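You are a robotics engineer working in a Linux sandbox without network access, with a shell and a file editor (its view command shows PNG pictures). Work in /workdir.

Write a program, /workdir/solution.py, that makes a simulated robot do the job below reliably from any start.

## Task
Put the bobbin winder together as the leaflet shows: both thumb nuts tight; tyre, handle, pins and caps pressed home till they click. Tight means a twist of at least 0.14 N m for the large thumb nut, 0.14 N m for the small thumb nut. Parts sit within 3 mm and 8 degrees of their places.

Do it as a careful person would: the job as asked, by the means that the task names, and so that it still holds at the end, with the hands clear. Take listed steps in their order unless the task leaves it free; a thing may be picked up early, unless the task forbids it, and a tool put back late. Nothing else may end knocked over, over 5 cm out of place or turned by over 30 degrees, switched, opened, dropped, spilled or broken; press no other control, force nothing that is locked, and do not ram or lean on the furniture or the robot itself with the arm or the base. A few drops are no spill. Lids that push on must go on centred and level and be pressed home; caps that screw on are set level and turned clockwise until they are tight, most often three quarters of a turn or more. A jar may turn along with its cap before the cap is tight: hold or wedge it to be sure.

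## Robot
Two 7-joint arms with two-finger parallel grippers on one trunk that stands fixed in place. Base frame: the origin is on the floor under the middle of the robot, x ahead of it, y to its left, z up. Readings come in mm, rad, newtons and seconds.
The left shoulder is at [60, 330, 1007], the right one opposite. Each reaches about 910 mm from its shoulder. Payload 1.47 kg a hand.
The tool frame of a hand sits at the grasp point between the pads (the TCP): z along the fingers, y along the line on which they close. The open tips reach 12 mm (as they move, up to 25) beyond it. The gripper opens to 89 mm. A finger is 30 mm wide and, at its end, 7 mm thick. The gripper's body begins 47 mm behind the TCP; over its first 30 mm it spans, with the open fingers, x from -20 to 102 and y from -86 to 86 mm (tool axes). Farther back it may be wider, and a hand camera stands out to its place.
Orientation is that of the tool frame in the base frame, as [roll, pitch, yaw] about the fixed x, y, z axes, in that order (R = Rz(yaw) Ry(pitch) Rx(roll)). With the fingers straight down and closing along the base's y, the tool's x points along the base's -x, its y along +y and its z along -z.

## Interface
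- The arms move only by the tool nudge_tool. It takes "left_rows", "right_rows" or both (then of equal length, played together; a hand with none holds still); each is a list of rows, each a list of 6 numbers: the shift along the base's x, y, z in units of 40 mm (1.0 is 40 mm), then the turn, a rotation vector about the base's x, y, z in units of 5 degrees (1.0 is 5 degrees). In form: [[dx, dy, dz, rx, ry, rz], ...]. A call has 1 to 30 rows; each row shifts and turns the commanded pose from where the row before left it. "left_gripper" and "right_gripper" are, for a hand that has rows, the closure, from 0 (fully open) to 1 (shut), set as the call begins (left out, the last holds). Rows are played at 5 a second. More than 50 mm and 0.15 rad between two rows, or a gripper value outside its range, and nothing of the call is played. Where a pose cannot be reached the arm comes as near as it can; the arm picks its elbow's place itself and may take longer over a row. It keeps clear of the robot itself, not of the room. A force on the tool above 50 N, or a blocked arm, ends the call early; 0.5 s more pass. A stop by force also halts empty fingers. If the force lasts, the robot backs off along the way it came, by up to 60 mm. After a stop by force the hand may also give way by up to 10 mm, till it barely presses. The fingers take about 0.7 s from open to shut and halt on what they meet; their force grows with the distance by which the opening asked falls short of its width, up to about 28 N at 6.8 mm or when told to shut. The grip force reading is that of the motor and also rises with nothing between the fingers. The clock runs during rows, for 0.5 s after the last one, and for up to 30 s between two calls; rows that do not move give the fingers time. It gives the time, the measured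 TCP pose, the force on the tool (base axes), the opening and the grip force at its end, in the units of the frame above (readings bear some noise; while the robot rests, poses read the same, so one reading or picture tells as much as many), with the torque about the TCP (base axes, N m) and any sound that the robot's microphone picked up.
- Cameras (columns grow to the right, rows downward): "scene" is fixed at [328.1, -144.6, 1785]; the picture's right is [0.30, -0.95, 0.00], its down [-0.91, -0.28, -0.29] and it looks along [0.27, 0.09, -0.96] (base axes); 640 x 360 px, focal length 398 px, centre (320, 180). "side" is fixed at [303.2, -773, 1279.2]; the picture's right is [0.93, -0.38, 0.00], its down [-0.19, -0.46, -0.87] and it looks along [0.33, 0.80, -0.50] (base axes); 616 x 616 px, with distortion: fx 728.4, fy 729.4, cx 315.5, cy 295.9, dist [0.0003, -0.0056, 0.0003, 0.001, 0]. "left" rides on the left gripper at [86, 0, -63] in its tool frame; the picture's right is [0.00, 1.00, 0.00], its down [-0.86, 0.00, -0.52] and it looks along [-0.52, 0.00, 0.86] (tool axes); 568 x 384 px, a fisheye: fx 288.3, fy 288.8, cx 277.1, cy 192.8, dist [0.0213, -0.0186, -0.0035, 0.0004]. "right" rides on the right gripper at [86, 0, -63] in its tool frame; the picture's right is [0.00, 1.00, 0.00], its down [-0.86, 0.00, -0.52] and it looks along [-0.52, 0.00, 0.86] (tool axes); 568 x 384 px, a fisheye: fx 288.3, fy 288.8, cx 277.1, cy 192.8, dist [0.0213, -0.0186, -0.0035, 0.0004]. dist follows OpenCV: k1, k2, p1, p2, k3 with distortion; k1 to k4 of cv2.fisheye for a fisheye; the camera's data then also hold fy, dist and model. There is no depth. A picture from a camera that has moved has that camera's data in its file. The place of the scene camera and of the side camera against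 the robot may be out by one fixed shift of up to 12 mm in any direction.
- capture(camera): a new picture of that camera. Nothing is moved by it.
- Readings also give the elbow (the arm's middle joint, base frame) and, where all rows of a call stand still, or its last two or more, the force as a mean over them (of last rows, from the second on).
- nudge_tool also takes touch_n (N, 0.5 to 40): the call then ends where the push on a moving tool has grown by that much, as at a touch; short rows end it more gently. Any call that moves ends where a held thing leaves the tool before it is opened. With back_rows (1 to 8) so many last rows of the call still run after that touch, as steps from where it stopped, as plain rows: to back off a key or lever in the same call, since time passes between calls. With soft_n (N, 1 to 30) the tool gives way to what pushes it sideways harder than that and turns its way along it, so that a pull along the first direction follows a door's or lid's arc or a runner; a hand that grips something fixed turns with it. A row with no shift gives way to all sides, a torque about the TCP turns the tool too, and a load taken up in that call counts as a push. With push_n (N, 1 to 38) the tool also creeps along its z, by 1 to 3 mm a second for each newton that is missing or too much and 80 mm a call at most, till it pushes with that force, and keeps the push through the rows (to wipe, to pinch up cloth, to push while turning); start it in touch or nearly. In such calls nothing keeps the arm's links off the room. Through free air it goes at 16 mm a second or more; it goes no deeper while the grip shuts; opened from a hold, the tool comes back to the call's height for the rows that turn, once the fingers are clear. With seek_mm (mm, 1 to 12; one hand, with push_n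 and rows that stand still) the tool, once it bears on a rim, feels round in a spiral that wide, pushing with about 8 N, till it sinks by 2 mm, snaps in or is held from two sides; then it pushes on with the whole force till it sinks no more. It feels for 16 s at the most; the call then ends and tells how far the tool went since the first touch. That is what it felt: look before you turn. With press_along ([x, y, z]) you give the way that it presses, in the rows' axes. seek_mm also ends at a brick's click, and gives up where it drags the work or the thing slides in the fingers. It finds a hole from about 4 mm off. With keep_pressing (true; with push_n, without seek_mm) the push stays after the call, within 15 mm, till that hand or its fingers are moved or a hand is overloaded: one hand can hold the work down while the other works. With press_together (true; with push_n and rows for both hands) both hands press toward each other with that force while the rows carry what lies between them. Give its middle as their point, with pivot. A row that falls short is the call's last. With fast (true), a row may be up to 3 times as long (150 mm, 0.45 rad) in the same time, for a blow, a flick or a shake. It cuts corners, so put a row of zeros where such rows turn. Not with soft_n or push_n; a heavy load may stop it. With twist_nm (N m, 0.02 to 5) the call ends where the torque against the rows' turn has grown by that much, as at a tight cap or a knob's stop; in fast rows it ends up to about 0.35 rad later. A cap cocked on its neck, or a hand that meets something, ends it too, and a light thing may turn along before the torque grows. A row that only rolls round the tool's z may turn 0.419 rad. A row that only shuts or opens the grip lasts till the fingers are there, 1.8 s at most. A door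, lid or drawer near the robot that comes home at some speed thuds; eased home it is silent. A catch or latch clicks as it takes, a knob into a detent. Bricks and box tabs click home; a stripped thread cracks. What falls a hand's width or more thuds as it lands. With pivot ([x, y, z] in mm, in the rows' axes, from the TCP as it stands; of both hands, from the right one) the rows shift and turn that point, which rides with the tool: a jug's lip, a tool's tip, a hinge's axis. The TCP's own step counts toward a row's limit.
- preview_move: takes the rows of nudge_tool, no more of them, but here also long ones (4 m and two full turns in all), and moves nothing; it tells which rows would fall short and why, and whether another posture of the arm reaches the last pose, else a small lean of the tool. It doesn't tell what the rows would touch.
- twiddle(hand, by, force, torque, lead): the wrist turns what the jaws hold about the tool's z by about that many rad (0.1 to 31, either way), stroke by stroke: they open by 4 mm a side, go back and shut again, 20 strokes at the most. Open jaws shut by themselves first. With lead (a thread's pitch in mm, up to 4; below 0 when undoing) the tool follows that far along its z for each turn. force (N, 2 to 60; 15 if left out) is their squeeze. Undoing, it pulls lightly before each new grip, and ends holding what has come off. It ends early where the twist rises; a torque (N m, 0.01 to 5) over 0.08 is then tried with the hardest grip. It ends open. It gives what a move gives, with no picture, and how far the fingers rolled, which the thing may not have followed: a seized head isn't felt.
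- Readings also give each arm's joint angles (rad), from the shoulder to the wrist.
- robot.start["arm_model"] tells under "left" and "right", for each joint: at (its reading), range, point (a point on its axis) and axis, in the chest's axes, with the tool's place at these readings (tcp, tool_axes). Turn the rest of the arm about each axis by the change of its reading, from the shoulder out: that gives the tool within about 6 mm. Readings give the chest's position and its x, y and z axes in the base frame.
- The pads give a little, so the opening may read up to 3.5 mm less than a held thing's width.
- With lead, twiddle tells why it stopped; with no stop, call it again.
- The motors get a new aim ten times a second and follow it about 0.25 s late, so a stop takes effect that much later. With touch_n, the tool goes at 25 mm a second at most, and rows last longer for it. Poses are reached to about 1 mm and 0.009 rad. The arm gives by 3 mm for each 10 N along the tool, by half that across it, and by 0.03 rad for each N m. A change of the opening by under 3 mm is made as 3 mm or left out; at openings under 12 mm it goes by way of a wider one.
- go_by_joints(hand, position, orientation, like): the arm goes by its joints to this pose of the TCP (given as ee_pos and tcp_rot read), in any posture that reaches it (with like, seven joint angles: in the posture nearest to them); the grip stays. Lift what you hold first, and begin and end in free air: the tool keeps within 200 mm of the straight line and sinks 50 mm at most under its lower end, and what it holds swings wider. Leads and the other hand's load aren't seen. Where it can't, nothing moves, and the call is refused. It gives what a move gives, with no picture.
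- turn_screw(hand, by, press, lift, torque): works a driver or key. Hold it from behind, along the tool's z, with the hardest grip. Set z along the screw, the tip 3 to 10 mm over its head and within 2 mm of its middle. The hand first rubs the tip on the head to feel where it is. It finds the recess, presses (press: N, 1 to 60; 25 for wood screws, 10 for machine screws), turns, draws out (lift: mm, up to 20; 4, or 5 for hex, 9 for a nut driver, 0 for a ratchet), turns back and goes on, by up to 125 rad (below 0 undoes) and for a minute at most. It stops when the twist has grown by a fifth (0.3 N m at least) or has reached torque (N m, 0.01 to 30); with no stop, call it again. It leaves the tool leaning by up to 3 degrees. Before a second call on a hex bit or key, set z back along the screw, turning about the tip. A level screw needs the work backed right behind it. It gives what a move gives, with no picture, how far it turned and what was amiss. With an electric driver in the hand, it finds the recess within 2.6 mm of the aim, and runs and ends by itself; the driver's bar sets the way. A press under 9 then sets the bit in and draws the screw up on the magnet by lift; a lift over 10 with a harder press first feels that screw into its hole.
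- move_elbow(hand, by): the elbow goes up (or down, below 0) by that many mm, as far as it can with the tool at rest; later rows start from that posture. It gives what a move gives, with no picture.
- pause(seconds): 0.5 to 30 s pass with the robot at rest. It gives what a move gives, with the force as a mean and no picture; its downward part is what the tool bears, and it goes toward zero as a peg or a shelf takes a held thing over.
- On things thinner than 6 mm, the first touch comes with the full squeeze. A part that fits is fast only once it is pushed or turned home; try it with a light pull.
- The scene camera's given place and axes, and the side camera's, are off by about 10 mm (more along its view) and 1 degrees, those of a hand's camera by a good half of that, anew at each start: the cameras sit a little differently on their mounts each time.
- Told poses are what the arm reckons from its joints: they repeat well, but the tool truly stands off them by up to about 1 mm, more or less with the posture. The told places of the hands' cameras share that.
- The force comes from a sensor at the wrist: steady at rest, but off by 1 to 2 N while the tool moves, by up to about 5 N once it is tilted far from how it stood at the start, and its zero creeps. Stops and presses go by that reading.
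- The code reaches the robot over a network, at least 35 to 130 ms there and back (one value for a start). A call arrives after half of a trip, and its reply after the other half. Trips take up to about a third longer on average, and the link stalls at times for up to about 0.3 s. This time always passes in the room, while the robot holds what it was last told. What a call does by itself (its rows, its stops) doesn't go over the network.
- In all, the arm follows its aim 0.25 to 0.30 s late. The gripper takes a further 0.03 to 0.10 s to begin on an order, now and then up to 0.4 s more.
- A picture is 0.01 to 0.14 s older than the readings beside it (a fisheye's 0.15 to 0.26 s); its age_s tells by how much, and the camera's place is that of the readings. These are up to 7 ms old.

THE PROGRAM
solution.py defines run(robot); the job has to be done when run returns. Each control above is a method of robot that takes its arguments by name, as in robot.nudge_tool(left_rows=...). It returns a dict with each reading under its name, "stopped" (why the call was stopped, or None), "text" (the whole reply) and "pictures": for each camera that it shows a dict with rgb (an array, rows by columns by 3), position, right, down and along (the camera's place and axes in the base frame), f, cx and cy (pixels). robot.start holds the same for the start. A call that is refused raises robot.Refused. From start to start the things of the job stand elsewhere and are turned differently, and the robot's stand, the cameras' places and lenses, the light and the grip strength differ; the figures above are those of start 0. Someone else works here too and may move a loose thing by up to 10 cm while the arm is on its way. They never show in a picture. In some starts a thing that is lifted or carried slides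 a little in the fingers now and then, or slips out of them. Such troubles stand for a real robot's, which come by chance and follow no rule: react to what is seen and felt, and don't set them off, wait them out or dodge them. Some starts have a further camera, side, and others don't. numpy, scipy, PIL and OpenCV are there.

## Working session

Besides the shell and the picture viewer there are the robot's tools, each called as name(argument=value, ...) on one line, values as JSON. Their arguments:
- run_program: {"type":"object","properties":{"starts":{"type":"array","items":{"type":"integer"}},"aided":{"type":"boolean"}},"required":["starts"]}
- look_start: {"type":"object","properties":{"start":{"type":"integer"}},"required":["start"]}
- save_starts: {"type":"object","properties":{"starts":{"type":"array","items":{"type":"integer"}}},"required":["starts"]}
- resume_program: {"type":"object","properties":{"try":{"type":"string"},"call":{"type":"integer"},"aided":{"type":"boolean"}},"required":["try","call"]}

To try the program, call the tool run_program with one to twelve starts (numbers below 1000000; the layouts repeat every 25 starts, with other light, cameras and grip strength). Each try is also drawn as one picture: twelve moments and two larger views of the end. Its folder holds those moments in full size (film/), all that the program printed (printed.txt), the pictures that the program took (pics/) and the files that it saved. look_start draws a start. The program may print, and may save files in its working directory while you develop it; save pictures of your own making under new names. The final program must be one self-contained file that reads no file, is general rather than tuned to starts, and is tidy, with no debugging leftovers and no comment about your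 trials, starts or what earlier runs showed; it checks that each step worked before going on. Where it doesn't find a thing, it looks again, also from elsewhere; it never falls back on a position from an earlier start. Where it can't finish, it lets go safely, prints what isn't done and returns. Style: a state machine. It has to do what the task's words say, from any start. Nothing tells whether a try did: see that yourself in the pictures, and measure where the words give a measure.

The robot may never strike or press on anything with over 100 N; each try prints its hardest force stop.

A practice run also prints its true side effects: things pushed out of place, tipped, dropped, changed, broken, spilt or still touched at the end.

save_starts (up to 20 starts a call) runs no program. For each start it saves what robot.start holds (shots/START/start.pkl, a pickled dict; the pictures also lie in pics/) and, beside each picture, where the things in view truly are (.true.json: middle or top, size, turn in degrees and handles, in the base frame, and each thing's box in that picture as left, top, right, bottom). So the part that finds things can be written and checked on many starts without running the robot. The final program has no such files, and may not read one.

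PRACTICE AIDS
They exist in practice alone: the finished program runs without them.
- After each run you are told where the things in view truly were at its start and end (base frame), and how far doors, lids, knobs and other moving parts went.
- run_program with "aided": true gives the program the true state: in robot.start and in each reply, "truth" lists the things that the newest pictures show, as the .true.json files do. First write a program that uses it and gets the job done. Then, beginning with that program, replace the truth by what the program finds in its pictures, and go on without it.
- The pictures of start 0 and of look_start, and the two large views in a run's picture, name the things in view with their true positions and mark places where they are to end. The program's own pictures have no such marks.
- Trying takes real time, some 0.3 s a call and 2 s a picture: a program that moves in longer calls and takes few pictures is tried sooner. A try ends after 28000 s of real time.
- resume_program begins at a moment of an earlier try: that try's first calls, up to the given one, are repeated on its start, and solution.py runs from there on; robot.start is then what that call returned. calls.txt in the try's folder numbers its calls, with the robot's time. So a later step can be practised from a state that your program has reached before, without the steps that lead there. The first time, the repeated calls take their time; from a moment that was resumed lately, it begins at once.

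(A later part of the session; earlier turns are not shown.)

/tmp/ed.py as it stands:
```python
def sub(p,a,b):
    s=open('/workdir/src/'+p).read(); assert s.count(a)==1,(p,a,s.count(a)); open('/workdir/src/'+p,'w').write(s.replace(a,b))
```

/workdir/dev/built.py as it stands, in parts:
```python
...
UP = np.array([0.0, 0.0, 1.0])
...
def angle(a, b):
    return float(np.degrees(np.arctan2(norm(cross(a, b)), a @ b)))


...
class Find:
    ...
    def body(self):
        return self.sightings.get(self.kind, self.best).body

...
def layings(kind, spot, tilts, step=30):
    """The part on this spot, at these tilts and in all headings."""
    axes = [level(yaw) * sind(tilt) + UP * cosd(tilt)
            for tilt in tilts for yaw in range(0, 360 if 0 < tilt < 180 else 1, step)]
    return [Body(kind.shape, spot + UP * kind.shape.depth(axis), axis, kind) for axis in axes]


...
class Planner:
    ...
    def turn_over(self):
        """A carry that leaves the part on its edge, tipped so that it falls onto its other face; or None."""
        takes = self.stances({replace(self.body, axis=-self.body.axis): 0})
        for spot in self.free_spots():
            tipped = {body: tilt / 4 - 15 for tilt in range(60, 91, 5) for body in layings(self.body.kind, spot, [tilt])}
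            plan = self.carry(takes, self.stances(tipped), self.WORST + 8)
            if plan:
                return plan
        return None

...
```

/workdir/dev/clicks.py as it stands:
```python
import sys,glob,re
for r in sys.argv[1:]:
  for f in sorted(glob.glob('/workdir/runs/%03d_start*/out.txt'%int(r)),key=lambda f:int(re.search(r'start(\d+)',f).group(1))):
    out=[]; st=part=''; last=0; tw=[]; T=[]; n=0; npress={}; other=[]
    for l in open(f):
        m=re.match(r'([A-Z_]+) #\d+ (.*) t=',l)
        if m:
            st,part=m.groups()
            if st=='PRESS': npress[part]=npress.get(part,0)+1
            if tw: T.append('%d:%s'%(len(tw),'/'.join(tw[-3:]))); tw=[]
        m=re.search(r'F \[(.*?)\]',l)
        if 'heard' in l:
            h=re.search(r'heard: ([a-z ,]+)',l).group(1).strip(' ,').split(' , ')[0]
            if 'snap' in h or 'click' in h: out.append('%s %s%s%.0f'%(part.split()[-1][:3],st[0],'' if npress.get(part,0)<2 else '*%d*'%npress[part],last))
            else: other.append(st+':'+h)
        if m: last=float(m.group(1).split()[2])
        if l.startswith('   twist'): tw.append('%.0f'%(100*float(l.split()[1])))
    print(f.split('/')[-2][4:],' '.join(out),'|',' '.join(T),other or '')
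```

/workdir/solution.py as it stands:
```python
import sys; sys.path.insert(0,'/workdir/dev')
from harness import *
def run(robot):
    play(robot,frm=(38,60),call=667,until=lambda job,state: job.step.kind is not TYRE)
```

```bash
cd /workdir && sed -n 655,692p runs/038_start51/out.txt | cut -c1-200; echo; sed -n 612,642p runs/029_start33/out.txt | cut -c1-200; grep -E "^ *166[5-9]" runs/038_start51/calls.txt | cut -c1-300; python dev/clicks.py 38 2>&1 | tail -30
```

```text
INSPECT #1606 spool cap t=2211 cpu=184
   seen spool cap [684.  261.  752.8] moved [-0.1  0.1  0.3] tilt 0 hd -142 m 0.70 c 0.78 spool_cap:50
PLAN #1618 spool cap t=2225 cpu=185
PICK #1618 spool cap t=2225 cpu=185
  carry 2.3 grip 1.4 [l l15 to-1 y-0 top o34 c0.6] [l l15 to-3 y0 top o34 c0.3]
   hover [ 0.21 -0.06  0.1 ] 0.67 46
    #1625 tcp [-55.8 271.2  26.7] F [ 1.  -0.1  1.2] w 33.9 {'touch_n': 6} 
    #1626 tcp [-56.4 271.5  20.1] F [ 1.  -0.1  1.1] w 33.9 {'touch_n': 4} 
    #1627 tcp [-56.3 271.5  20.5] F [1.  0.1 1.1] w 25.9  
FIT #1628 spool cap t=2240 cpu=186
   base 63 [736.51 -10.47 755.3 ] -0.12
   held [-0.21 -0.19 -0.2 ] 0.2 m 0.48 slid [-0.46 -0.11 -0.64] 0.6 m 0.52
    #1635 foot [30.2 92.1 75.3] F [0.8 0.2 0.8] w 25.9 {'touch_n': 4} 
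    #1637 foot [30.4 91.6 71. ] F [ 0.7 -0.2  1.4] w 25.9 {'touch_n': 4} stopped in row 10 (left hand): TOUCH
    #1639 foot [30.4 91.8 70.9] F [ 1.4 -0.3  6.8] w 25.9  
    #1640 foot [30.6 91.7 70.9] F [ 0.1  0.2 10.8] w 25.9  
    #1641 foot [30.5 91.9 70.8] F [ 1.3 -0.1 13.9] w 25.9  
    #1642 foot [30.2 91.8 70.7] F [ 0.6 -0.1 17.6] w 25.9  
    #1643 foot [30.1 92.  70.7] F [ 1.3  0.2 21. ] w 25.9  
    #1644 foot [29.9 91.9 69.2] F [ 1.5  0.  23.1] w 25.5  
    #1645 foot [29.6 92.7 66.5] F [ 4.1 -0.8 22.8] w 25.5  
VERIFY #1648 spool cap t=2263 cpu=186
    #1649 tcp [ 26.   93.9 136.9] F [0.6 0.1 0.9] w 0.0  
   base 61 [736.7  -10.21 755.3 ] -0.05
   on post [(2.2, 0, 0.66, 0.85), (2.2, 0, 0.66, 0.85)]
PRESS #1655 spool cap t=2270 cpu=187
  press [l l20 to-3 y0 top o0 c0.3]
   base 68 [736.64 -10.29 755.3 ] -0.07
    #1660 tcp [ 36.8  89.6 115.1] F [ 1.4 -0.4  1.2] w 0.0 {'touch_n': 6} 
    #1661 tcp [ 36.8  89.2 112. ] F [0.9 0.3 1.9] w 0.0 {'touch_n': 4} stopped in row 9 (left hand): TOUCH
    #1663 tcp [ 36.6  89.4 111.9] F [ 1.8 -0.4  6.4] w 0.0  
    #1664 tcp [ 36.3  89.3 111.7] F [ 2.4 -0.1  9.7] w 0.0  
    #1665 tcp [ 36.4  89.3 111.5] F [ 0.6 -0.2 13.6] w 0.0  
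    #1666 tcp [ 35.9  89.5 111.4] F [ 2.2 -0.3 16.7] w 0.0  
    #1667 tcp [ 36.1  89.3 111.3] F [ 0.8  0.3 20.5] w 0.0  
    #1668 tcp [ 36.2  89.7 111.2] F [ 2.3 -0.7 24. ] w 0.0  
    #1669 tcp [ 36.6  88.9 110.7] F [-0.2  0.3  2.8] w 0.0  heard: snap , the hardest at 50 N stopped in row 2 (left hand): the force on the tool passed its limit at 50 N (the readings are from after 
    #1670 tcp [ 37.1  88.9 154.9] F [0.8 0.2 0.7] w 0.0  , the hardest at 50 N

   hover [-0.16  0.63  0.09] 0.67 44
    #1412 tcp [-58.7 271.8  23.9] F [-0.7  0.4  0. ] w 33.9 {'touch_n': 6} 
    #1413 tcp [-58.5 272.   18.5] F [-0.7  0.6  0.2] w 33.9 {'touch_n': 4} 
    #1414 tcp [-58.4 272.   18.7] F [-0.4  0.4  0.2] w 25.9  
FIT #1415 spool cap t=2055 cpu=158
   base 52 [686.78  39.35 755.84] -0.04
   held [ 0.37 -0.34 -0.09] 0.3 m 0.40 slid [ 0.15 -0.28 -0.36] 0.7 m 0.41
    #1422 foot [30.3 92.3 75.3] F [0.  0.2 0.1] w 25.9 {'touch_n': 4} 
    #1423 foot [31.  91.9 71. ] F [-0.7  0.4  0.7] w 25.9 {'touch_n': 4} stopped in row 10 (left hand): TOUCH
    #1425 foot [31.1 92.  70.9] F [-1.7  0.4  7.1] w 25.9  
    #1426 foot [31.1 91.9 70.8] F [-1.8  0.6 11.1] w 25.9  
    #1427 foot [30.8 92.1 70.7] F [-0.7  0.4 15.3] w 25.9  
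    #1428 foot [30.7 92.  70.6] F [-0.4  0.6 19.4] w 25.9  
    #1429 foot [30.6 91.8 70.2] F [-0.4  0.8 23.1] w 25.9  
    #1430 foot [30.4 92.3 67.7] F [ 0.8 -0.3 22.9] w 25.9  
    #1431 foot [29.8 92.1 67.3] F [-0.1  0.1 24.4] w 25.6  
VERIFY #1434 spool cap t=2079 cpu=159
    #1435 tcp [ 25.8  94.4 139.3] F [-0.5  0.5  0. ] w 0.0  
   base 58 [686.94  39.06 755.84] -0.06
   on post [(2.3, 0, 0.64, 0.73), (2.3, 0, 0.64, 0.73)]
PRESS #1443 spool cap t=2089 cpu=160
  press [l l10 to2 y0 top o0 c0.1]
   base 63 [686.75  39.47 755.84] -0.02
    #1448 tcp [ 41.2  88.4 112.9] F [-0.4  0.5  0.1] w 0.0 {'touch_n': 6} 
    #1449 tcp [ 41.6  89.  110.3] F [-0.5  0.7  1.1] w 0.0 {'touch_n': 4} stopped in row 7 (left hand): TOUCH
    #1451 tcp [ 41.6  88.7 110.1] F [-1.7  0.6  7.4] w 0.0  
    #1452 tcp [ 41.2  89.2 109.9] F [ 0.2  0.1 10.3] w 0.0  
    #1453 tcp [ 41.   88.8 109.7] F [ 0.5  0.2 14.5] w 0.0  
    #1454 tcp [ 41.1  88.9 109.5] F [ 0.3 -0.2 18.4] w 0.0  
    #1455 tcp [ 41.5  88.3 109.4] F [-1.5  0.8  1.8] w 0.0  heard: snap , the hardest at 50 N stopped in row 2 (left hand): the force on the tool passed its limit at 50 N (the readings are from after 
    #1456 tcp [ 41.2  89.1 153.1] F [-0.4  0.8  0. ] w 0.0  , the hardest at 50 N
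1665 2284.3 s nudge_tool
1666 2285.3 s nudge_tool
1667 2286.3 s nudge_tool
1668 2287.3 s nudge_tool
1669 2288.5 s nudge_tool
start50 tyr P21 han P14 pin F15 gui F20 cap P*2*22 cap F18 | 3:-8/25/17 3:-9/22/23 
start51 tyr F17 han F10 pin F18 gui F17 cap F13 cap P24 | 5:18/20/21 3:-16/23/29 
start52 tyr F21 han F19 pin F20 gui F14 cap P14 cap F21 | 3:-17/18/22 12:13/19/22 
start53 tyr F17 han F12 pin F17 gui F17 cap P23 cap F17 | 3:-6/27/35 7:15/20/23 
start54 tyr F16 han F11 pin F9 gui F10 cap F17 cap F20 | 9:17/21/22 4:21/17/29 
start55 tyr P23 han F7 pin F18 gui F13 cap F9 cap F15 | 4:18/18/22 8:17/22/23 
start56 tyr P27 han F10 pin F14 gui F17 cap P13 cap F24 | 6:18/21/23 4:20/20/22 
start57 tyr P24 han F11 pin F13 gui F18 cap P9 cap F10 | 4:19/21/24 9:16/19/26 
start58 tyr F22 han F8 pin F14 | 14:17/22/23 5:17/20/22 ['INSPECT:thud', 'INSPECT:thud, thud']
start59 tyr P24 han F7 pin F16 gui F11 cap F22 cap F22 | 8:18/14/27 7:17/22/22 
start60 han F8 pin F25 gui F12 cap F21 cap F15 | 6:18/20/22 6:16/17/24 
start61 tyr F19 han F5 pin F22 gui F16 cap F16 cap F18 | 3:-17/23/22 11:18/19/22 
```

```bash
cd /workdir && awk 'length>120{print FILENAME": "FNR": "$0}' dev/built.py; python - <<'E'
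import sys; sys.path.insert(0,'dev')
from ed import sub
sub('src/s70_plan.py',"""            tipped = {body: tilt / 4 - 15 for tilt in range(60, 91, 5) for body in layings(self.body.kind, spot, [tilt])}
""","""            tipped = {body: (angle(body.axis, UP) - 60) / 4 for body in layings(self.body.kind, spot, range(60, 91, 5))}
""")
E
cat dev/ed.py; python dev/build.py /workdir/solution.py; head -30 solution.py
```

```text
dev/built.py: 2010:             tipped = {body: tilt / 4 - 15 for tilt in range(60, 91, 5) for body in layings(self.body.kind, spot, [tilt])}
def sub(p,a,b):
    s=open('/workdir/src/'+p).read(); assert s.count(a)==1,(p,a,s.count(a)); open('/workdir/src/'+p,'w').write(s.replace(a,b))
unused: ['_', '__init__', '__matmul__', 'inspect', 'leave', 'pick', 'recover', 'screw', 'set_down', 'survey', 'turn_wheel', 'verify']
undefined: []
2689 lines; long: 1
"""Puts the bobbin winder together.

The hand cameras are calibrated on the gold line of the winder's base. Every part is a turned shape, and is found by
fitting its outline to the edges in several views. For each step of the leaflet a state machine (Job) looks at the part,
plans a grip, stands the part up if need be, feels it onto its post, presses or screws it home, and looks at the result.
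"""

import copy
import itertools
import re
from collections import Counter
from dataclasses import dataclass, replace
from enum import Enum, auto
from functools import cache, cached_property, lru_cache

import cv2
import numpy as np
from scipy import ndimage
from scipy.optimize import least_squares, linear_sum_assignment
from scipy.spatial.transform import Rotation

# ----------------------------------------------------------------------------
# Geometry (mm and degrees, unless a name says otherwise)
# ----------------------------------------------------------------------------

UP = np.array([0.0, 0.0, 1.0])


def norm(v):
    return float(np.linalg.norm(v))Traceback (most recent call last):
  File "<stdin>", line 3, in <module>
  File "/workdir/dev/ed.py", line 2, in sub
    s=open('/workdir/src/'+p).read(); assert s.count(a)==1,(p,a,s.count(a)); open('/workdir/src/'+p,'w').write(s.replace(a,b))
      ~~~~^^^^^^^^^^^^^^^^^^^
FileNotFoundError: [Errno 2] No such file or directory: '/workdir/src/src/s70_plan.py'
```

```bash
cd /workdir && python - <<'E'
import sys; sys.path.insert(0,'dev')
from ed import sub
sub('s70_plan.py',"""            tipped = {body: tilt / 4 - 15 for tilt in range(60, 91, 5) for body in layings(self.body.kind, spot, [tilt])}
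""","""            bodies = layings(self.body.kind, spot, range(60, 91, 5))
            tipped = {body: (angle(body.axis, UP) - 60) / 4 for body in bodies}
""")
E
python dev/build.py /workdir/solution.py; python -c "import solution"
```

```text
unused: ['_', '__init__', '__matmul__', 'inspect', 'leave', 'pick', 'recover', 'screw', 'set_down', 'survey', 'turn_wheel', 'verify']
undefined: []
2690 lines; long: 0
```

run_program(starts=[75,76,77,78,79,80,81,82,83,84,85,86])

```text
start 75: the program ran to its end; ended at 2216 s after 1614 calls; force stops 0; side effects: none; picture: runs/044_start75/film.png
truly, at the start (base frame, mm): brass spacer middle [837.0, -165.0, 745.0], turned 104.0 degrees; brass spacer middle [639.0, -24.0, 745.0], turned 78.0 degrees; bobbin spindle middle [713.0, -350.0, 761.0], turned -34.0 degrees; brass bobbin middle [832.0, -22.0, 746.0], turned -97.0 degrees; drive wheel middle [620.0, -376.0, 753.0], turned -7.0 degrees; tension disc middle [607.0, 302.0, 758.0], turned -94.0 degrees; tension disc middle [611.0, 362.0, 758.0], turned -94.0 degrees; tension spring middle [532.0, 411.0, 746.0], turned -57.0 degrees; felt pad middle [683.0, 313.0, 758.0], turned -94.0 degrees; cotton spool middle [782.0, 376.0, 769.0], turned -94.0 degrees; rubber tyre middle [728.0, -61.0, 751.0], turned 151.0 degrees; bobbin cap middle [672.0, -160.0, 755.0], turned -90.0 degrees; large thumb nut middle [566.0, -34.0, 747.0], turned -174.0 degrees; crank handle middle [590.0, 65.0, 749.0], turned 62.0 degrees; small thumb nut middle [723.0, 452.0, 754.0], turned -116.0 degrees; spool pin middle [751.0, 337.0, 756.0], turned 168.0 degrees
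truly, at the end (base frame, mm): brass spacer middle [736.0, 30.0, 761.0], turned 134.0 degrees; brass spacer middle [737.0, 91.0, 761.0], turned 78.0 degrees; bobbin spindle middle [736.0, 91.0, 787.0], turned -11.0 degrees; brass bobbin middle [736.0, 91.0, 793.0], turned -81.0 degrees; drive wheel middle [736.0, 31.0, 779.0], turned -90.0 degrees; tension disc middle [704.0, 148.0, 773.0], turned -86.0 degrees; tension disc middle [704.0, 148.0, 768.0], turned -82.0 degrees; tension spring middle [704.0, 148.0, 782.0], turned 157.0 degrees; felt pad middle [767.0, 182.0, 780.0], turned -110.0 degrees; cotton spool middle [766.0, 183.0, 803.0], turned -109.0 degrees; rubber tyre middle [736.0, 91.0, 773.0], turned -155.0 degrees; bobbin cap middle [736.0, 91.0, 808.0], turned -75.0 degrees; large thumb nut middle [736.0, 30.0, 798.0], turned -150.0 degrees; crank handle middle [736.0, -2.0, 796.0], turned 179.0 degrees; small thumb nut middle [705.0, 148.0, 794.0], turned 129.0 degrees; spool pin middle [766.0, 182.0, 795.0], turned 52.0 degrees
Fitted: spacer
Fitted: spacer
Fitted: bobbin spindle
Fitted: rubber tyre
Fitted: drive wheel
Fitted: large thumb nut
Fitted: crank handle
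Fitted: tension disc
Fitted: tension disc
Setback in PICK: the tension spring is no longer there
Fitted: tension spring
Fitted: small thumb nut
Fitted: spool pin
Fitted: thread guide
Fitted: felt pad
Fitted: brass bobbin
Fitted: cotton spool
Fitted: bobbin cap
Fitted: spool cap
The bobbin winder is put together.

start 76: the program ran to its end; ended at 1974 s after 1441 calls; force stops 0; side effects: none; picture: runs/044_start76/film.png
truly, at the start (base frame, mm): brass spacer middle [760.0, -270.0, 753.0], turned 30.0 degrees; brass spacer middle [775.0, -224.0, 753.0], turned 119.0 degrees; bobbin spindle middle [589.0, 28.0, 761.0], turned 120.0 degrees; brass bobbin middle [624.0, -390.0, 754.0], turned -103.0 degrees; drive wheel middle [759.0, -408.0, 761.0], turned -166.0 degrees; tension disc middle [607.0, 179.0, 758.0], turned -92.0 degrees; tension disc middle [608.0, 239.0, 758.0], turned -92.0 degrees; tension spring middle [688.0, 337.0, 754.0], turned -14.0 degrees; felt pad middle [682.0, 192.0, 758.0], turned -91.0 degrees; cotton spool middle [779.0, 259.0, 769.0], turned -92.0 degrees; rubber tyre middle [627.0, -98.0, 744.0], turned 155.0 degrees; bobbin cap middle [668.0, -270.0, 755.0], turned -88.0 degrees; large thumb nut middle [570.0, -235.0, 755.0], turned 62.0 degrees; crank handle middle [811.0, -182.0, 756.0], turned -12.0 degrees; small thumb nut middle [736.0, 429.0, 746.0], turned 125.0 degrees; spool pin middle [728.0, 171.0, 756.0], turned 59.0 degrees
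truly, at the end (base frame, mm): brass spacer middle [737.0, -70.0, 761.0], turned 37.0 degrees; brass spacer middle [737.0, -9.0, 761.0], turned 126.0 degrees; bobbin spindle middle [736.0, -9.0, 787.0], turned 120.0 degrees; brass bobbin middle [737.0, -9.0, 793.0], turned -83.0 degrees; drive wheel middle [737.0, -69.0, 779.0], turned -90.0 degrees; tension disc middle [704.0, 48.0, 773.0], turned -110.0 degrees; tension disc middle [704.0, 48.0, 768.0], turned -113.0 degrees; tension spring middle [705.0, 47.0, 782.0], turned -60.0 degrees; felt pad middle [766.0, 83.0, 780.0], turned -98.0 degrees; cotton spool middle [767.0, 83.0, 803.0], turned -106.0 degrees; rubber tyre middle [736.0, -9.0, 773.0], turned 164.0 degrees; bobbin cap middle [736.0, -9.0, 808.0], turned -171.0 degrees; large thumb nut middle [737.0, -70.0, 798.0], turned -45.0 degrees; crank handle middle [737.0, -102.0, 796.0], turned -121.0 degrees; small thumb nut middle [704.0, 48.0, 794.0], turned 78.0 degrees; spool pin middle [766.0, 83.0, 795.0], turned 98.0 degrees
Setback in PICK: the thread guide is no longer there
Fitted: spacer
Fitted: spacer
Fitted: bobbin spindle
Fitted: rubber tyre
Fitted: drive wheel
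Setback in FIT: the large thumb nut slipped out of the fingers
Fitted: large thumb nut
Fitted: crank handle
Fitted: tension disc
Fitted: tension disc
Fitted: tension spring
Fitted: small thumb nut
Fitted: spool pin
Fitted: thread guide
Fitted: felt pad
Fitted: brass bobbin
Fitted: cotton spool
Fitted: bobbin cap
Fitted: spool cap
The bobbin winder is put together.

start 77: the program ran to its end; ended at 1810 s after 1278 calls; force stops 0; side effects: none; picture: runs/044_start77/film.png
truly, at the start (base frame, mm): brass spacer middle [640.0, -291.0, 753.0], turned -76.0 degrees; brass spacer middle [563.0, 43.0, 745.0], turned -168.0 degrees; bobbin spindle middle [587.0, -441.0, 749.0], turned 12.0 degrees; brass bobbin middle [532.0, -241.0, 746.0], turned 19.0 degrees; drive wheel middle [806.0, -366.0, 761.0], turned 87.0 degrees; tension disc middle [604.0, 189.0, 758.0], turned -91.0 degrees; tension disc middle [605.0, 249.0, 758.0], turned -91.0 degrees; tension spring middle [661.0, 472.0, 746.0], turned 168.0 degrees; felt pad middle [679.0, 204.0, 758.0], turned -91.0 degrees; cotton spool middle [775.0, 273.0, 769.0], turned -91.0 degrees; rubber tyre middle [682.0, -439.0, 744.0], turned -17.0 degrees; bobbin cap middle [672.0, -260.0, 755.0], turned -90.0 degrees; large thumb nut middle [720.0, -249.0, 755.0], turned 149.0 degrees; crank handle middle [816.0, 12.0, 748.0], turned 89.0 degrees; small thumb nut middle [768.0, 221.0, 754.0], turned 33.0 degrees; spool pin middle [529.0, 271.0, 748.0], turned -133.0 degrees
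truly, at the end (base frame, mm): brass spacer middle [737.0, -69.0, 761.0], turned -60.0 degrees; brass spacer middle [737.0, -9.0, 761.0], turned 170.0 degrees; bobbin spindle middle [737.0, -9.0, 787.0], turned 58.0 degrees; brass bobbin middle [736.0, -9.0, 793.0], turned 41.0 degrees; drive wheel middle [737.0, -69.0, 779.0], turned -89.0 degrees; tension disc middle [705.0, 49.0, 773.0], turned -114.0 degrees; tension disc middle [705.0, 48.0, 768.0], turned -99.0 degrees; tension spring middle [705.0, 48.0, 782.0], turned 121.0 degrees; felt pad middle [767.0, 82.0, 780.0], turned -105.0 degrees; cotton spool middle [767.0, 83.0, 803.0], turned -105.0 degrees; rubber tyre middle [737.0, -9.0, 773.0], turned 15.0 degrees; bobbin cap middle [737.0, -9.0, 808.0], turned 53.0 degrees; large thumb nut middle [737.0, -70.0, 798.0], turned 171.0 degrees; crank handle middle [737.0, -102.0, 796.0], turned -121.0 degrees; small thumb nut middle [705.0, 48.0, 794.0], turned 23.0 degrees; spool pin middle [767.0, 82.0, 795.0], turned 113.0 degrees
Fitted: spacer
Fitted: spacer
Fitted: bobbin spindle
Fitted: rubber tyre
Fitted: drive wheel
Fitted: large thumb nut
Fitted: crank handle
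Fitted: tension disc
Fitted: tension disc
Fitted: tension spring
Fitted: small thumb nut
Fitted: spool pin
Fitted: thread guide
Fitted: felt pad
Fitted: brass bobbin
Fitted: cotton spool
Fitted: bobbin cap
Fitted: spool cap
The bobbin winder is put together.

start 78: the program ran to its end; ended at 1753 s after 1253 calls; force stops 0; side effects: none; picture: runs/044_start78/film.png
truly, at the start (base frame, mm): brass spacer middle [613.0, -12.0, 745.0], turned 63.0 degrees; brass spacer middle [830.0, 112.0, 745.0], turned 41.0 degrees; bobbin spindle middle [623.0, 108.0, 761.0], turned -121.0 degrees; brass bobbin middle [595.0, -350.0, 746.0], turned 106.0 degrees; drive wheel middle [720.0, -304.0, 761.0], turned -159.0 degrees; tension disc middle [597.0, 289.0, 758.0], turned -88.0 degrees; tension disc middle [596.0, 349.0, 758.0], turned -88.0 degrees; tension spring middle [747.0, 322.0, 754.0], turned 114.0 degrees; felt pad middle [672.0, 306.0, 758.0], turned -88.0 degrees; cotton spool middle [765.0, 379.0, 769.0], turned -88.0 degrees; rubber tyre middle [522.0, -288.0, 744.0], turned -13.0 degrees; bobbin cap middle [672.0, -160.0, 755.0], turned -90.0 degrees; large thumb nut middle [679.0, -394.0, 747.0], turned -112.0 degrees; crank handle middle [609.0, 60.0, 748.0], turned -99.0 degrees; small thumb nut middle [634.0, 544.0, 746.0], turned -7.0 degrees; spool pin middle [781.0, 250.0, 751.0], turned -29.0 degrees
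truly, at the end (base frame, mm): brass spacer middle [737.0, 91.0, 761.0], turned 71.0 degrees; brass spacer middle [737.0, 31.0, 761.0], turned 32.0 degrees; bobbin spindle middle [736.0, 91.0, 787.0], turned -137.0 degrees; brass bobbin middle [737.0, 91.0, 793.0], turned 136.0 degrees; drive wheel middle [737.0, 31.0, 779.0], turned -91.0 degrees; tension disc middle [705.0, 148.0, 773.0], turned -81.0 degrees; tension disc middle [705.0, 148.0, 768.0], turned -81.0 degrees; tension spring middle [705.0, 147.0, 782.0], turned 167.0 degrees; felt pad middle [767.0, 182.0, 780.0], turned -95.0 degrees; cotton spool middle [766.0, 183.0, 803.0], turned -111.0 degrees; rubber tyre middle [736.0, 91.0, 773.0], turned 25.0 degrees; bobbin cap middle [736.0, 91.0, 808.0], turned -143.0 degrees; large thumb nut middle [737.0, 30.0, 797.0], turned -75.0 degrees; crank handle middle [736.0, -2.0, 796.0], turned -175.0 degrees; small thumb nut middle [705.0, 148.0, 794.0], turned -13.0 degrees; spool pin middle [767.0, 183.0, 795.0], turned 120.0 degrees
Fitted: spacer
Fitted: spacer
Fitted: bobbin spindle
Fitted: rubber tyre
Fitted: drive wheel
Fitted: large thumb nut
Fitted: crank handle
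Fitted: tension disc
Fitted: tension disc
Fitted: tension spring
Fitted: small thumb nut
Fitted: spool pin
Fitted: thread guide
Fitted: felt pad
Fitted: brass bobbin
Fitted: cotton spool
Fitted: bobbin cap
Fitted: spool cap
The bobbin winder is put together.

start 79: the program ran to its end; ended at 1752 s after 1272 calls; force stops 0; side effects: none; picture: runs/044_start79/film.png
truly, at the start (base frame, mm): brass spacer middle [698.0, -404.0, 753.0], turned -134.0 degrees; brass spacer middle [525.0, -239.0, 745.0], turned 9.0 degrees; bobbin spindle middle [564.0, -132.0, 761.0], turned -35.0 degrees; brass bobbin middle [584.0, -469.0, 746.0], turned -96.0 degrees; drive wheel middle [803.0, -390.0, 761.0], turned 39.0 degrees; tension disc middle [602.0, 180.0, 758.0], turned -90.0 degrees; tension disc middle [602.0, 240.0, 758.0], turned -90.0 degrees; tension spring middle [532.0, 229.0, 746.0], turned 179.0 degrees; felt pad middle [677.0, 195.0, 758.0], turned -90.0 degrees; cotton spool middle [772.0, 265.0, 769.0], turned -90.0 degrees; rubber tyre middle [559.0, -389.0, 749.0], turned 59.0 degrees; bobbin cap middle [672.0, -260.0, 755.0], turned -90.0 degrees; large thumb nut middle [619.0, -261.0, 755.0], turned 143.0 degrees; crank handle middle [697.0, -202.0, 757.0], turned 128.0 degrees; small thumb nut middle [722.0, 190.0, 754.0], turned -62.0 degrees; spool pin middle [624.0, 457.0, 748.0], turned 9.0 degrees
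truly, at the end (base frame, mm): brass spacer middle [737.0, -69.0, 761.0], turned 147.0 degrees; brass spacer middle [737.0, -10.0, 761.0], turned 15.0 degrees; bobbin spindle middle [737.0, -9.0, 787.0], turned -28.0 degrees; brass bobbin middle [737.0, -9.0, 793.0], turned -57.0 degrees; drive wheel middle [737.0, -69.0, 779.0], turned -91.0 degrees; tension disc middle [705.0, 48.0, 773.0], turned -99.0 degrees; tension disc middle [705.0, 48.0, 768.0], turned -113.0 degrees; tension spring middle [705.0, 48.0, 782.0], turned 171.0 degrees; felt pad middle [767.0, 83.0, 780.0], turned -97.0 degrees; cotton spool middle [766.0, 82.0, 804.0], turned -113.0 degrees; rubber tyre middle [737.0, -9.0, 773.0], turned -34.0 degrees; bobbin cap middle [737.0, -9.0, 808.0], turned 53.0 degrees; large thumb nut middle [737.0, -70.0, 798.0], turned 168.0 degrees; crank handle middle [737.0, -102.0, 796.0], turned -89.0 degrees; small thumb nut middle [705.0, 48.0, 794.0], turned -75.0 degrees; spool pin middle [766.0, 82.0, 795.0], turned 90.0 degrees
Fitted: spacer
Fitted: spacer
Fitted: bobbin spindle
Fitted: rubber tyre
Fitted: drive wheel
Fitted: large thumb nut
Fitted: crank handle
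Fitted: tension disc
Fitted: tension disc
Fitted: tension spring
Fitted: small thumb nut
Fitted: spool pin
Fitted: thread guide
Fitted: felt pad
Fitted: brass bobbin
Fitted: cotton spool
Fitted: bobbin cap
Fitted: spool cap
The bobbin winder is put together.

start 80: the program ran to its end; ended at 2033 s after 1418 calls; force stops 0; side effects: none; picture: runs/044_start80/film.png
truly, at the start (base frame, mm): brass spacer middle [547.0, -117.0, 745.0], turned 172.0 degrees; brass spacer middle [607.0, -64.0, 745.0], turned -110.0 degrees; bobbin spindle middle [817.0, -268.0, 769.0], turned 51.0 degrees; brass bobbin middle [725.0, -150.0, 750.0], turned -177.0 degrees; drive wheel middle [690.0, -374.0, 761.0], turned -180.0 degrees; tension disc middle [602.0, 180.0, 758.0], turned -90.0 degrees; tension disc middle [602.0, 240.0, 758.0], turned -90.0 degrees; tension spring middle [540.0, 16.0, 746.0], turned 156.0 degrees; felt pad middle [677.0, 195.0, 758.0], turned -90.0 degrees; cotton spool middle [772.0, 265.0, 769.0], turned -90.0 degrees; rubber tyre middle [624.0, -501.0, 744.0], turned 56.0 degrees; bobbin cap middle [672.0, -260.0, 755.0], turned -90.0 degrees; large thumb nut middle [616.0, -282.0, 755.0], turned 61.0 degrees; crank handle middle [527.0, -176.0, 748.0], turned 101.0 degrees; small thumb nut middle [836.0, 348.0, 749.0], turned -16.0 degrees; spool pin middle [811.0, 445.0, 748.0], turned -55.0 degrees
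truly, at the end (base frame, mm): brass spacer middle [737.0, -70.0, 761.0], turned 179.0 degrees; brass spacer middle [737.0, -10.0, 761.0], turned -119.0 degrees; bobbin spindle middle [737.0, -9.0, 787.0], turned 69.0 degrees; brass bobbin middle [737.0, -9.0, 793.0], turned -88.0 degrees; drive wheel middle [737.0, -69.0, 779.0], turned -90.0 degrees; tension disc middle [705.0, 48.0, 773.0], turned -101.0 degrees; tension disc middle [705.0, 48.0, 768.0], turned -112.0 degrees; tension spring middle [705.0, 49.0, 782.0], turned 155.0 degrees; felt pad middle [767.0, 82.0, 780.0], turned -120.0 degrees; cotton spool middle [766.0, 82.0, 803.0], turned -104.0 degrees; rubber tyre middle [737.0, -9.0, 773.0], turned 97.0 degrees; bobbin cap middle [737.0, -9.0, 808.0], turned -120.0 degrees; large thumb nut middle [737.0, -70.0, 798.0], turned 129.0 degrees; crank handle middle [736.0, -102.0, 796.0], turned 30.0 degrees; small thumb nut middle [705.0, 48.0, 794.0], turned -38.0 degrees; spool pin middle [766.0, 83.0, 795.0], turned 89.0 degrees
Fitted: spacer
Fitted: spacer
Fitted: bobbin spindle
Fitted: rubber tyre
Fitted: drive wheel
Fitted: large thumb nut
Fitted: crank handle
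Fitted: tension disc
Fitted: tension disc
Fitted: tension spring
Fitted: small thumb nut
Fitted: spool pin
Fitted: thread guide
Fitted: felt pad
Fitted: brass bobbin
Fitted: cotton spool
Fitted: bobbin cap
Fitted: spool cap
The bobbin winder is put together.

start 81: the program ran to its end; ended at 2438 s after 1671 calls; force stops 0; side effects: none; picture: runs/044_start81/film.png
truly, at the start (base frame, mm): brass spacer middle [642.0, -225.0, 753.0], turned -70.0 degrees; brass spacer middle [630.0, -84.0, 745.0], turned 11.0 degrees; bobbin spindle middle [812.0, -171.0, 769.0], turned -128.0 degrees; brass bobbin middle [519.0, -251.0, 746.0], turned -41.0 degrees; drive wheel middle [682.0, -397.0, 761.0], turned 88.0 degrees; tension disc middle [591.0, 220.0, 758.0], turned -99.0 degrees; tension disc middle [600.0, 279.0, 758.0], turned -99.0 degrees; tension spring middle [600.0, 38.0, 746.0], turned 35.0 degrees; felt pad middle [667.0, 223.0, 758.0], turned -99.0 degrees; cotton spool middle [772.0, 278.0, 769.0], turned -99.0 degrees; rubber tyre middle [541.0, -120.0, 744.0], turned 132.0 degrees; bobbin cap middle [672.0, -260.0, 755.0], turned -90.0 degrees; large thumb nut middle [530.0, -327.0, 747.0], turned -151.0 degrees; crank handle middle [512.0, -42.0, 749.0], turned -148.0 degrees; small thumb nut middle [514.0, 403.0, 746.0], turned -68.0 degrees; spool pin middle [833.0, 402.0, 751.0], turned 139.0 degrees
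truly, at the end (base frame, mm): brass spacer middle [736.0, -69.0, 761.0], turned -138.0 degrees; brass spacer middle [737.0, -9.0, 761.0], turned 3.0 degrees; bobbin spindle middle [736.0, -9.0, 787.0], turned -120.0 degrees; brass bobbin middle [736.0, -9.0, 793.0], turned -15.0 degrees; drive wheel middle [736.0, -69.0, 779.0], turned -88.0 degrees; tension disc middle [705.0, 49.0, 768.0], turned 14.0 degrees; tension disc middle [705.0, 48.0, 773.0], turned 14.0 degrees; tension spring middle [706.0, 49.0, 782.0], turned 43.0 degrees; felt pad middle [766.0, 82.0, 780.0], turned -115.0 degrees; cotton spool middle [767.0, 82.0, 803.0], turned 87.0 degrees; rubber tyre middle [736.0, -9.0, 773.0], turned 117.0 degrees; bobbin cap middle [736.0, -9.0, 808.0], turned -114.0 degrees; large thumb nut middle [736.0, -70.0, 798.0], turned -120.0 degrees; crank handle middle [737.0, -102.0, 796.0], turned -97.0 degrees; small thumb nut middle [704.0, 48.0, 794.0], turned -112.0 degrees; spool pin middle [767.0, 83.0, 795.0], turned 113.0 degrees
Fitted: spacer
Setback in PICK: the spacer is no longer there
Fitted: spacer
Fitted: bobbin spindle
Fitted: rubber tyre
Fitted: drive wheel
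Fitted: large thumb nut
Fitted: crank handle
Fitted: tension disc
Fitted: tension disc
Fitted: tension spring
Fitted: small thumb nut
Fitted: spool pin
Fitted: thread guide
Fitted: felt pad
Fitted: brass bobbin
Setback in FIT: the cotton spool slipped out of the fingers
Fitted: cotton spool
Fitted: bobbin cap
Setback in FIT: the spool cap slipped out of the fingers
Fitted: spool cap
The bobbin winder is put together.

start 82: the program ran to its end; ended at 2189 s after 1533 calls; force stops 0; side effects: none; picture: runs/044_start82/film.png
truly, at the start (base frame, mm): brass spacer middle [556.0, -286.0, 749.0], turned 98.0 degrees; brass spacer middle [595.0, 93.0, 745.0], turned 100.0 degrees; bobbin spindle middle [716.0, -194.0, 769.0], turned -26.0 degrees; brass bobbin middle [656.0, -311.0, 754.0], turned -99.0 degrees; drive wheel middle [806.0, -367.0, 761.0], turned 153.0 degrees; tension disc middle [618.0, 182.0, 758.0], turned -86.0 degrees; tension disc middle [613.0, 242.0, 758.0], turned -86.0 degrees; tension spring middle [740.0, 324.0, 754.0], turned 16.0 degrees; felt pad middle [692.0, 203.0, 758.0], turned -86.0 degrees; cotton spool middle [781.0, 280.0, 769.0], turned -86.0 degrees; rubber tyre middle [586.0, -92.0, 744.0], turned -153.0 degrees; bobbin cap middle [672.0, -260.0, 755.0], turned -90.0 degrees; large thumb nut middle [617.0, -205.0, 755.0], turned 68.0 degrees; crank handle middle [643.0, -80.0, 748.0], turned -161.0 degrees; small thumb nut middle [758.0, 408.0, 749.0], turned 40.0 degrees; spool pin middle [593.0, 371.0, 754.0], turned 32.0 degrees
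truly, at the end (base frame, mm): brass spacer middle [737.0, -70.0, 761.0], turned 110.0 degrees; brass spacer middle [737.0, -10.0, 761.0], turned 78.0 degrees; bobbin spindle middle [736.0, -9.0, 787.0], turned -16.0 degrees; brass bobbin middle [736.0, -9.0, 793.0], turned -78.0 degrees; drive wheel middle [737.0, -69.0, 779.0], turned -91.0 degrees; tension disc middle [705.0, 48.0, 773.0], turned -108.0 degrees; tension disc middle [705.0, 48.0, 768.0], turned -108.0 degrees; tension spring middle [704.0, 49.0, 782.0], turned -6.0 degrees; felt pad middle [766.0, 83.0, 780.0], turned -100.0 degrees; cotton spool middle [766.0, 83.0, 803.0], turned -99.0 degrees; rubber tyre middle [736.0, -9.0, 773.0], turned -154.0 degrees; bobbin cap middle [736.0, -9.0, 808.0], turned -84.0 degrees; large thumb nut middle [737.0, -70.0, 798.0], turned 117.0 degrees; crank handle middle [736.0, -102.0, 796.0], turned -121.0 degrees; small thumb nut middle [705.0, 48.0, 794.0], turned -71.0 degrees; spool pin middle [766.0, 83.0, 795.0], turned 112.0 degrees
Fitted: spacer
Fitted: spacer
Setback in PICK: the bobbin spindle slipped out of the fingers
Fitted: bobbin spindle
Fitted: rubber tyre
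Fitted: drive wheel
Fitted: large thumb nut
Fitted: crank handle
Fitted: tension disc
Fitted: tension disc
Fitted: tension spring
Fitted: small thumb nut
Fitted: spool pin
Setback in PICK: the thread guide slipped out of the fingers
Fitted: thread guide
Fitted: felt pad
Fitted: brass bobbin
Fitted: cotton spool
Fitted: bobbin cap
Fitted: spool cap
The bobbin winder is put together.

start 83: the program ran to its end; ended at 1779 s after 1288 calls; force stops 0; side effects: none; picture: runs/044_start83/film.png
truly, at the start (base frame, mm): brass spacer middle [632.0, -347.0, 753.0], turned 30.0 degrees; brass spacer middle [636.0, -169.0, 753.0], turned 37.0 degrees; bobbin spindle middle [502.0, -20.0, 761.0], turned 81.0 degrees; brass bobbin middle [524.0, -78.0, 746.0], turned -6.0 degrees; drive wheel middle [500.0, -325.0, 759.0], turned -134.0 degrees; tension disc middle [552.0, 230.0, 758.0], turned -90.0 degrees; tension disc middle [552.0, 290.0, 758.0], turned -90.0 degrees; tension spring middle [565.0, 384.0, 754.0], turned -84.0 degrees; felt pad middle [627.0, 245.0, 758.0], turned -90.0 degrees; cotton spool middle [722.0, 315.0, 769.0], turned -90.0 degrees; rubber tyre middle [806.0, -201.0, 744.0], turned -2.0 degrees; bobbin cap middle [622.0, -210.0, 755.0], turned -90.0 degrees; large thumb nut middle [535.0, -146.0, 755.0], turned -84.0 degrees; crank handle middle [740.0, -213.0, 756.0], turned -137.0 degrees; small thumb nut middle [686.0, 198.0, 754.0], turned -146.0 degrees; spool pin middle [846.0, 313.0, 748.0], turned -160.0 degrees
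truly, at the end (base frame, mm): brass spacer middle [686.0, -20.0, 761.0], turned -31.0 degrees; brass spacer middle [686.0, 41.0, 761.0], turned -44.0 degrees; bobbin spindle middle [686.0, 40.0, 787.0], turned -146.0 degrees; brass bobbin middle [686.0, 41.0, 793.0], turned -21.0 degrees; drive wheel middle [686.0, -20.0, 779.0], turned -90.0 degrees; tension disc middle [654.0, 98.0, 773.0], turned 172.0 degrees; tension disc middle [655.0, 98.0, 768.0], turned -84.0 degrees; tension spring middle [655.0, 99.0, 782.0], turned 166.0 degrees; felt pad middle [716.0, 133.0, 780.0], turned -30.0 degrees; cotton spool middle [717.0, 132.0, 804.0], turned 164.0 degrees; rubber tyre middle [686.0, 40.0, 773.0], turned 44.0 degrees; bobbin cap middle [686.0, 40.0, 808.0], turned -68.0 degrees; large thumb nut middle [687.0, -20.0, 798.0], turned 74.0 degrees; crank handle middle [686.0, -53.0, 796.0], turned -90.0 degrees; small thumb nut middle [655.0, 98.0, 794.0], turned 166.0 degrees; spool pin middle [716.0, 133.0, 795.0], turned 90.0 degrees
Fitted: spacer
Fitted: spacer
Fitted: bobbin spindle
Fitted: rubber tyre
Fitted: drive wheel
Fitted: large thumb nut
Fitted: crank handle
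Fitted: tension disc
Fitted: tension disc
Fitted: tension spring
Fitted: small thumb nut
Fitted: spool pin
Fitted: thread guide
Fitted: felt pad
Fitted: brass bobbin
Fitted: cotton spool
Fitted: bobbin cap
Fitted: spool cap
The bobbin winder is put together.

start 84: the program ran to its end; ended at 2061 s after 1414 calls; force stops 0; side effects: none; picture: runs/044_start84/film.png
truly, at the start (base frame, mm): brass spacer middle [681.0, -288.0, 753.0], turned -97.0 degrees; brass spacer middle [659.0, -327.0, 745.0], turned 76.0 degrees; bobbin spindle middle [539.0, -156.0, 761.0], turned -140.0 degrees; brass bobbin middle [840.0, -24.0, 746.0], turned -95.0 degrees; drive wheel middle [844.0, -205.0, 759.0], turned -121.0 degrees; tension disc middle [589.0, 282.0, 758.0], turned -94.0 degrees; tension disc middle [593.0, 342.0, 758.0], turned -94.0 degrees; tension spring middle [643.0, 518.0, 746.0], turned -153.0 degrees; felt pad middle [664.0, 292.0, 758.0], turned -94.0 degrees; cotton spool middle [764.0, 355.0, 769.0], turned -94.0 degrees; rubber tyre middle [722.0, -238.0, 752.0], turned -121.0 degrees; bobbin cap middle [672.0, -160.0, 755.0], turned -90.0 degrees; large thumb nut middle [558.0, -36.0, 747.0], turned -155.0 degrees; crank handle middle [715.0, -93.0, 756.0], turned -66.0 degrees; small thumb nut middle [796.0, 284.0, 754.0], turned 109.0 degrees; spool pin middle [708.0, 299.0, 756.0], turned -90.0 degrees
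truly, at the end (base frame, mm): brass spacer middle [737.0, 30.0, 761.0], turned -67.0 degrees; brass spacer middle [737.0, 91.0, 761.0], turned -170.0 degrees; bobbin spindle middle [736.0, 91.0, 787.0], turned -118.0 degrees; brass bobbin middle [736.0, 91.0, 793.0], turned -62.0 degrees; drive wheel middle [737.0, 31.0, 779.0], turned -89.0 degrees; tension disc middle [705.0, 148.0, 773.0], turned 146.0 degrees; tension disc middle [705.0, 148.0, 768.0], turned -80.0 degrees; tension spring middle [704.0, 148.0, 782.0], turned 169.0 degrees; felt pad middle [766.0, 182.0, 780.0], turned -110.0 degrees; cotton spool middle [766.0, 183.0, 803.0], turned -120.0 degrees; rubber tyre middle [736.0, 91.0, 773.0], turned -94.0 degrees; bobbin cap middle [736.0, 91.0, 808.0], turned -105.0 degrees; large thumb nut middle [737.0, 30.0, 798.0], turned -132.0 degrees; crank handle middle [737.0, -2.0, 796.0], turned 180.0 degrees; small thumb nut middle [705.0, 148.0, 794.0], turned 84.0 degrees; spool pin middle [766.0, 182.0, 795.0], turned 39.0 degrees
Fitted: spacer
Fitted: spacer
Fitted: bobbin spindle
Fitted: rubber tyre
Fitted: drive wheel
Fitted: large thumb nut
Fitted: crank handle
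Fitted: tension disc
Fitted: tension disc
Fitted: tension spring
Fitted: small thumb nut
Fitted: spool pin
Fitted: thread guide
Fitted: felt pad
Fitted: brass bobbin
Fitted: cotton spool
Fitted: bobbin cap
Fitted: spool cap
The bobbin winder is put together.

start 85: the program ran to its end; ended at 1999 s after 1461 calls; force stops 0; side effects: none; picture: runs/044_start85/film.png
truly, at the start (base frame, mm): brass spacer middle [625.0, 29.0, 745.0], turned 18.0 degrees; brass spacer middle [535.0, 44.0, 745.0], turned -27.0 degrees; bobbin spindle middle [565.0, -177.0, 761.0], turned 48.0 degrees; brass bobbin middle [587.0, -519.0, 746.0], turned -142.0 degrees; drive wheel middle [755.0, -452.0, 761.0], turned -71.0 degrees; tension disc middle [602.0, 130.0, 758.0], turned -90.0 degrees; tension disc middle [602.0, 190.0, 758.0], turned -90.0 degrees; tension spring middle [532.0, 157.0, 746.0], turned -176.0 degrees; felt pad middle [677.0, 145.0, 758.0], turned -90.0 degrees; cotton spool middle [772.0, 215.0, 769.0], turned -90.0 degrees; rubber tyre middle [560.0, -341.0, 750.0], turned -108.0 degrees; bobbin cap middle [672.0, -310.0, 755.0], turned -90.0 degrees; large thumb nut middle [509.0, -183.0, 747.0], turned -134.0 degrees; crank handle middle [543.0, -251.0, 748.0], turned -85.0 degrees; small thumb nut middle [685.0, 413.0, 746.0], turned -82.0 degrees; spool pin middle [579.0, -86.0, 748.0], turned -161.0 degrees
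truly, at the end (base frame, mm): brass spacer middle [737.0, -59.0, 761.0], turned -5.0 degrees; brass spacer middle [737.0, -119.0, 761.0], turned -45.0 degrees; bobbin spindle middle [736.0, -59.0, 787.0], turned 46.0 degrees; brass bobbin middle [737.0, -59.0, 793.0], turned -105.0 degrees; drive wheel middle [737.0, -119.0, 779.0], turned -90.0 degrees; tension disc middle [705.0, -2.0, 773.0], turned -90.0 degrees; tension disc middle [705.0, -1.0, 768.0], turned -112.0 degrees; tension spring middle [706.0, -1.0, 782.0], turned 169.0 degrees; felt pad middle [767.0, 33.0, 780.0], turned -97.0 degrees; cotton spool middle [767.0, 33.0, 803.0], turned -104.0 degrees; rubber tyre middle [736.0, -59.0, 773.0], turned -122.0 degrees; bobbin cap middle [736.0, -59.0, 808.0], turned -120.0 degrees; large thumb nut middle [737.0, -120.0, 798.0], turned -118.0 degrees; crank handle middle [737.0, -152.0, 796.0], turned -172.0 degrees; small thumb nut middle [704.0, -2.0, 794.0], turned -124.0 degrees; spool pin middle [767.0, 33.0, 795.0], turned 120.0 degrees
Fitted: spacer
Fitted: spacer
Fitted: bobbin spindle
Fitted: rubber tyre
Fitted: drive wheel
Fitted: large thumb nut
Fitted: crank handle
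Fitted: tension disc
Fitted: tension disc
Fitted: tension spring
Fitted: small thumb nut
Fitted: spool pin
Fitted: thread guide
Fitted: felt pad
Fitted: brass bobbin
Fitted: cotton spool
Fitted: bobbin cap
Fitted: spool cap
The bobbin winder is put together.

start 86: the program ran to its end; ended at 1841 s after 1322 calls; force stops 0; side effects: none; picture: runs/044_start86/film.png
truly, at the start (base frame, mm): brass spacer middle [558.0, 18.0, 745.0], turned -83.0 degrees; brass spacer middle [591.0, 67.0, 745.0], turned 83.0 degrees; bobbin spindle middle [590.0, 200.0, 761.0], turned -124.0 degrees; brass bobbin middle [629.0, -318.0, 750.0], turned -1.0 degrees; drive wheel middle [829.0, -317.0, 760.0], turned 91.0 degrees; tension disc middle [608.0, 276.0, 758.0], turned -90.0 degrees; tension disc middle [608.0, 336.0, 758.0], turned -90.0 degrees; tension spring middle [648.0, 93.0, 746.0], turned 133.0 degrees; felt pad middle [683.0, 291.0, 758.0], turned -90.0 degrees; cotton spool middle [777.0, 362.0, 769.0], turned -90.0 degrees; rubber tyre middle [729.0, -290.0, 752.0], turned 175.0 degrees; bobbin cap middle [675.0, -169.0, 755.0], turned -94.0 degrees; large thumb nut middle [516.0, -307.0, 747.0], turned -173.0 degrees; crank handle middle [861.0, -207.0, 749.0], turned 144.0 degrees; small thumb nut middle [556.0, 566.0, 746.0], turned -95.0 degrees; spool pin middle [555.0, 303.0, 753.0], turned -113.0 degrees
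truly, at the end (base frame, mm): brass spacer middle [737.0, 30.0, 761.0], turned -75.0 degrees; brass spacer middle [737.0, 90.0, 761.0], turned 89.0 degrees; bobbin spindle middle [737.0, 91.0, 787.0], turned -139.0 degrees; brass bobbin middle [737.0, 91.0, 793.0], turned 123.0 degrees; drive wheel middle [737.0, 30.0, 779.0], turned -88.0 degrees; tension disc middle [704.0, 148.0, 773.0], turned 29.0 degrees; tension disc middle [705.0, 148.0, 768.0], turned -143.0 degrees; tension spring middle [705.0, 149.0, 782.0], turned 104.0 degrees; felt pad middle [767.0, 182.0, 780.0], turned -105.0 degrees; cotton spool middle [766.0, 182.0, 803.0], turned -120.0 degrees; rubber tyre middle [737.0, 91.0, 773.0], turned 179.0 degrees; bobbin cap middle [737.0, 91.0, 808.0], turned -177.0 degrees; large thumb nut middle [737.0, 30.0, 798.0], turned -148.0 degrees; crank handle middle [738.0, -2.0, 796.0], turned -63.0 degrees; small thumb nut middle [705.0, 148.0, 794.0], turned -156.0 degrees; spool pin middle [766.0, 182.0, 795.0], turned 87.0 degrees
Fitted: spacer
Fitted: spacer
Fitted: bobbin spindle
Fitted: rubber tyre
Fitted: drive wheel
Fitted: large thumb nut
Fitted: crank handle
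Fitted: tension disc
Fitted: tension disc
Fitted: tension spring
Fitted: small thumb nut
Fitted: spool pin
Fitted: thread guide
Fitted: felt pad
Fitted: brass bobbin
Fitted: cotton spool
Fitted: bobbin cap
Fitted: spool cap
The bobbin winder is put together.
```

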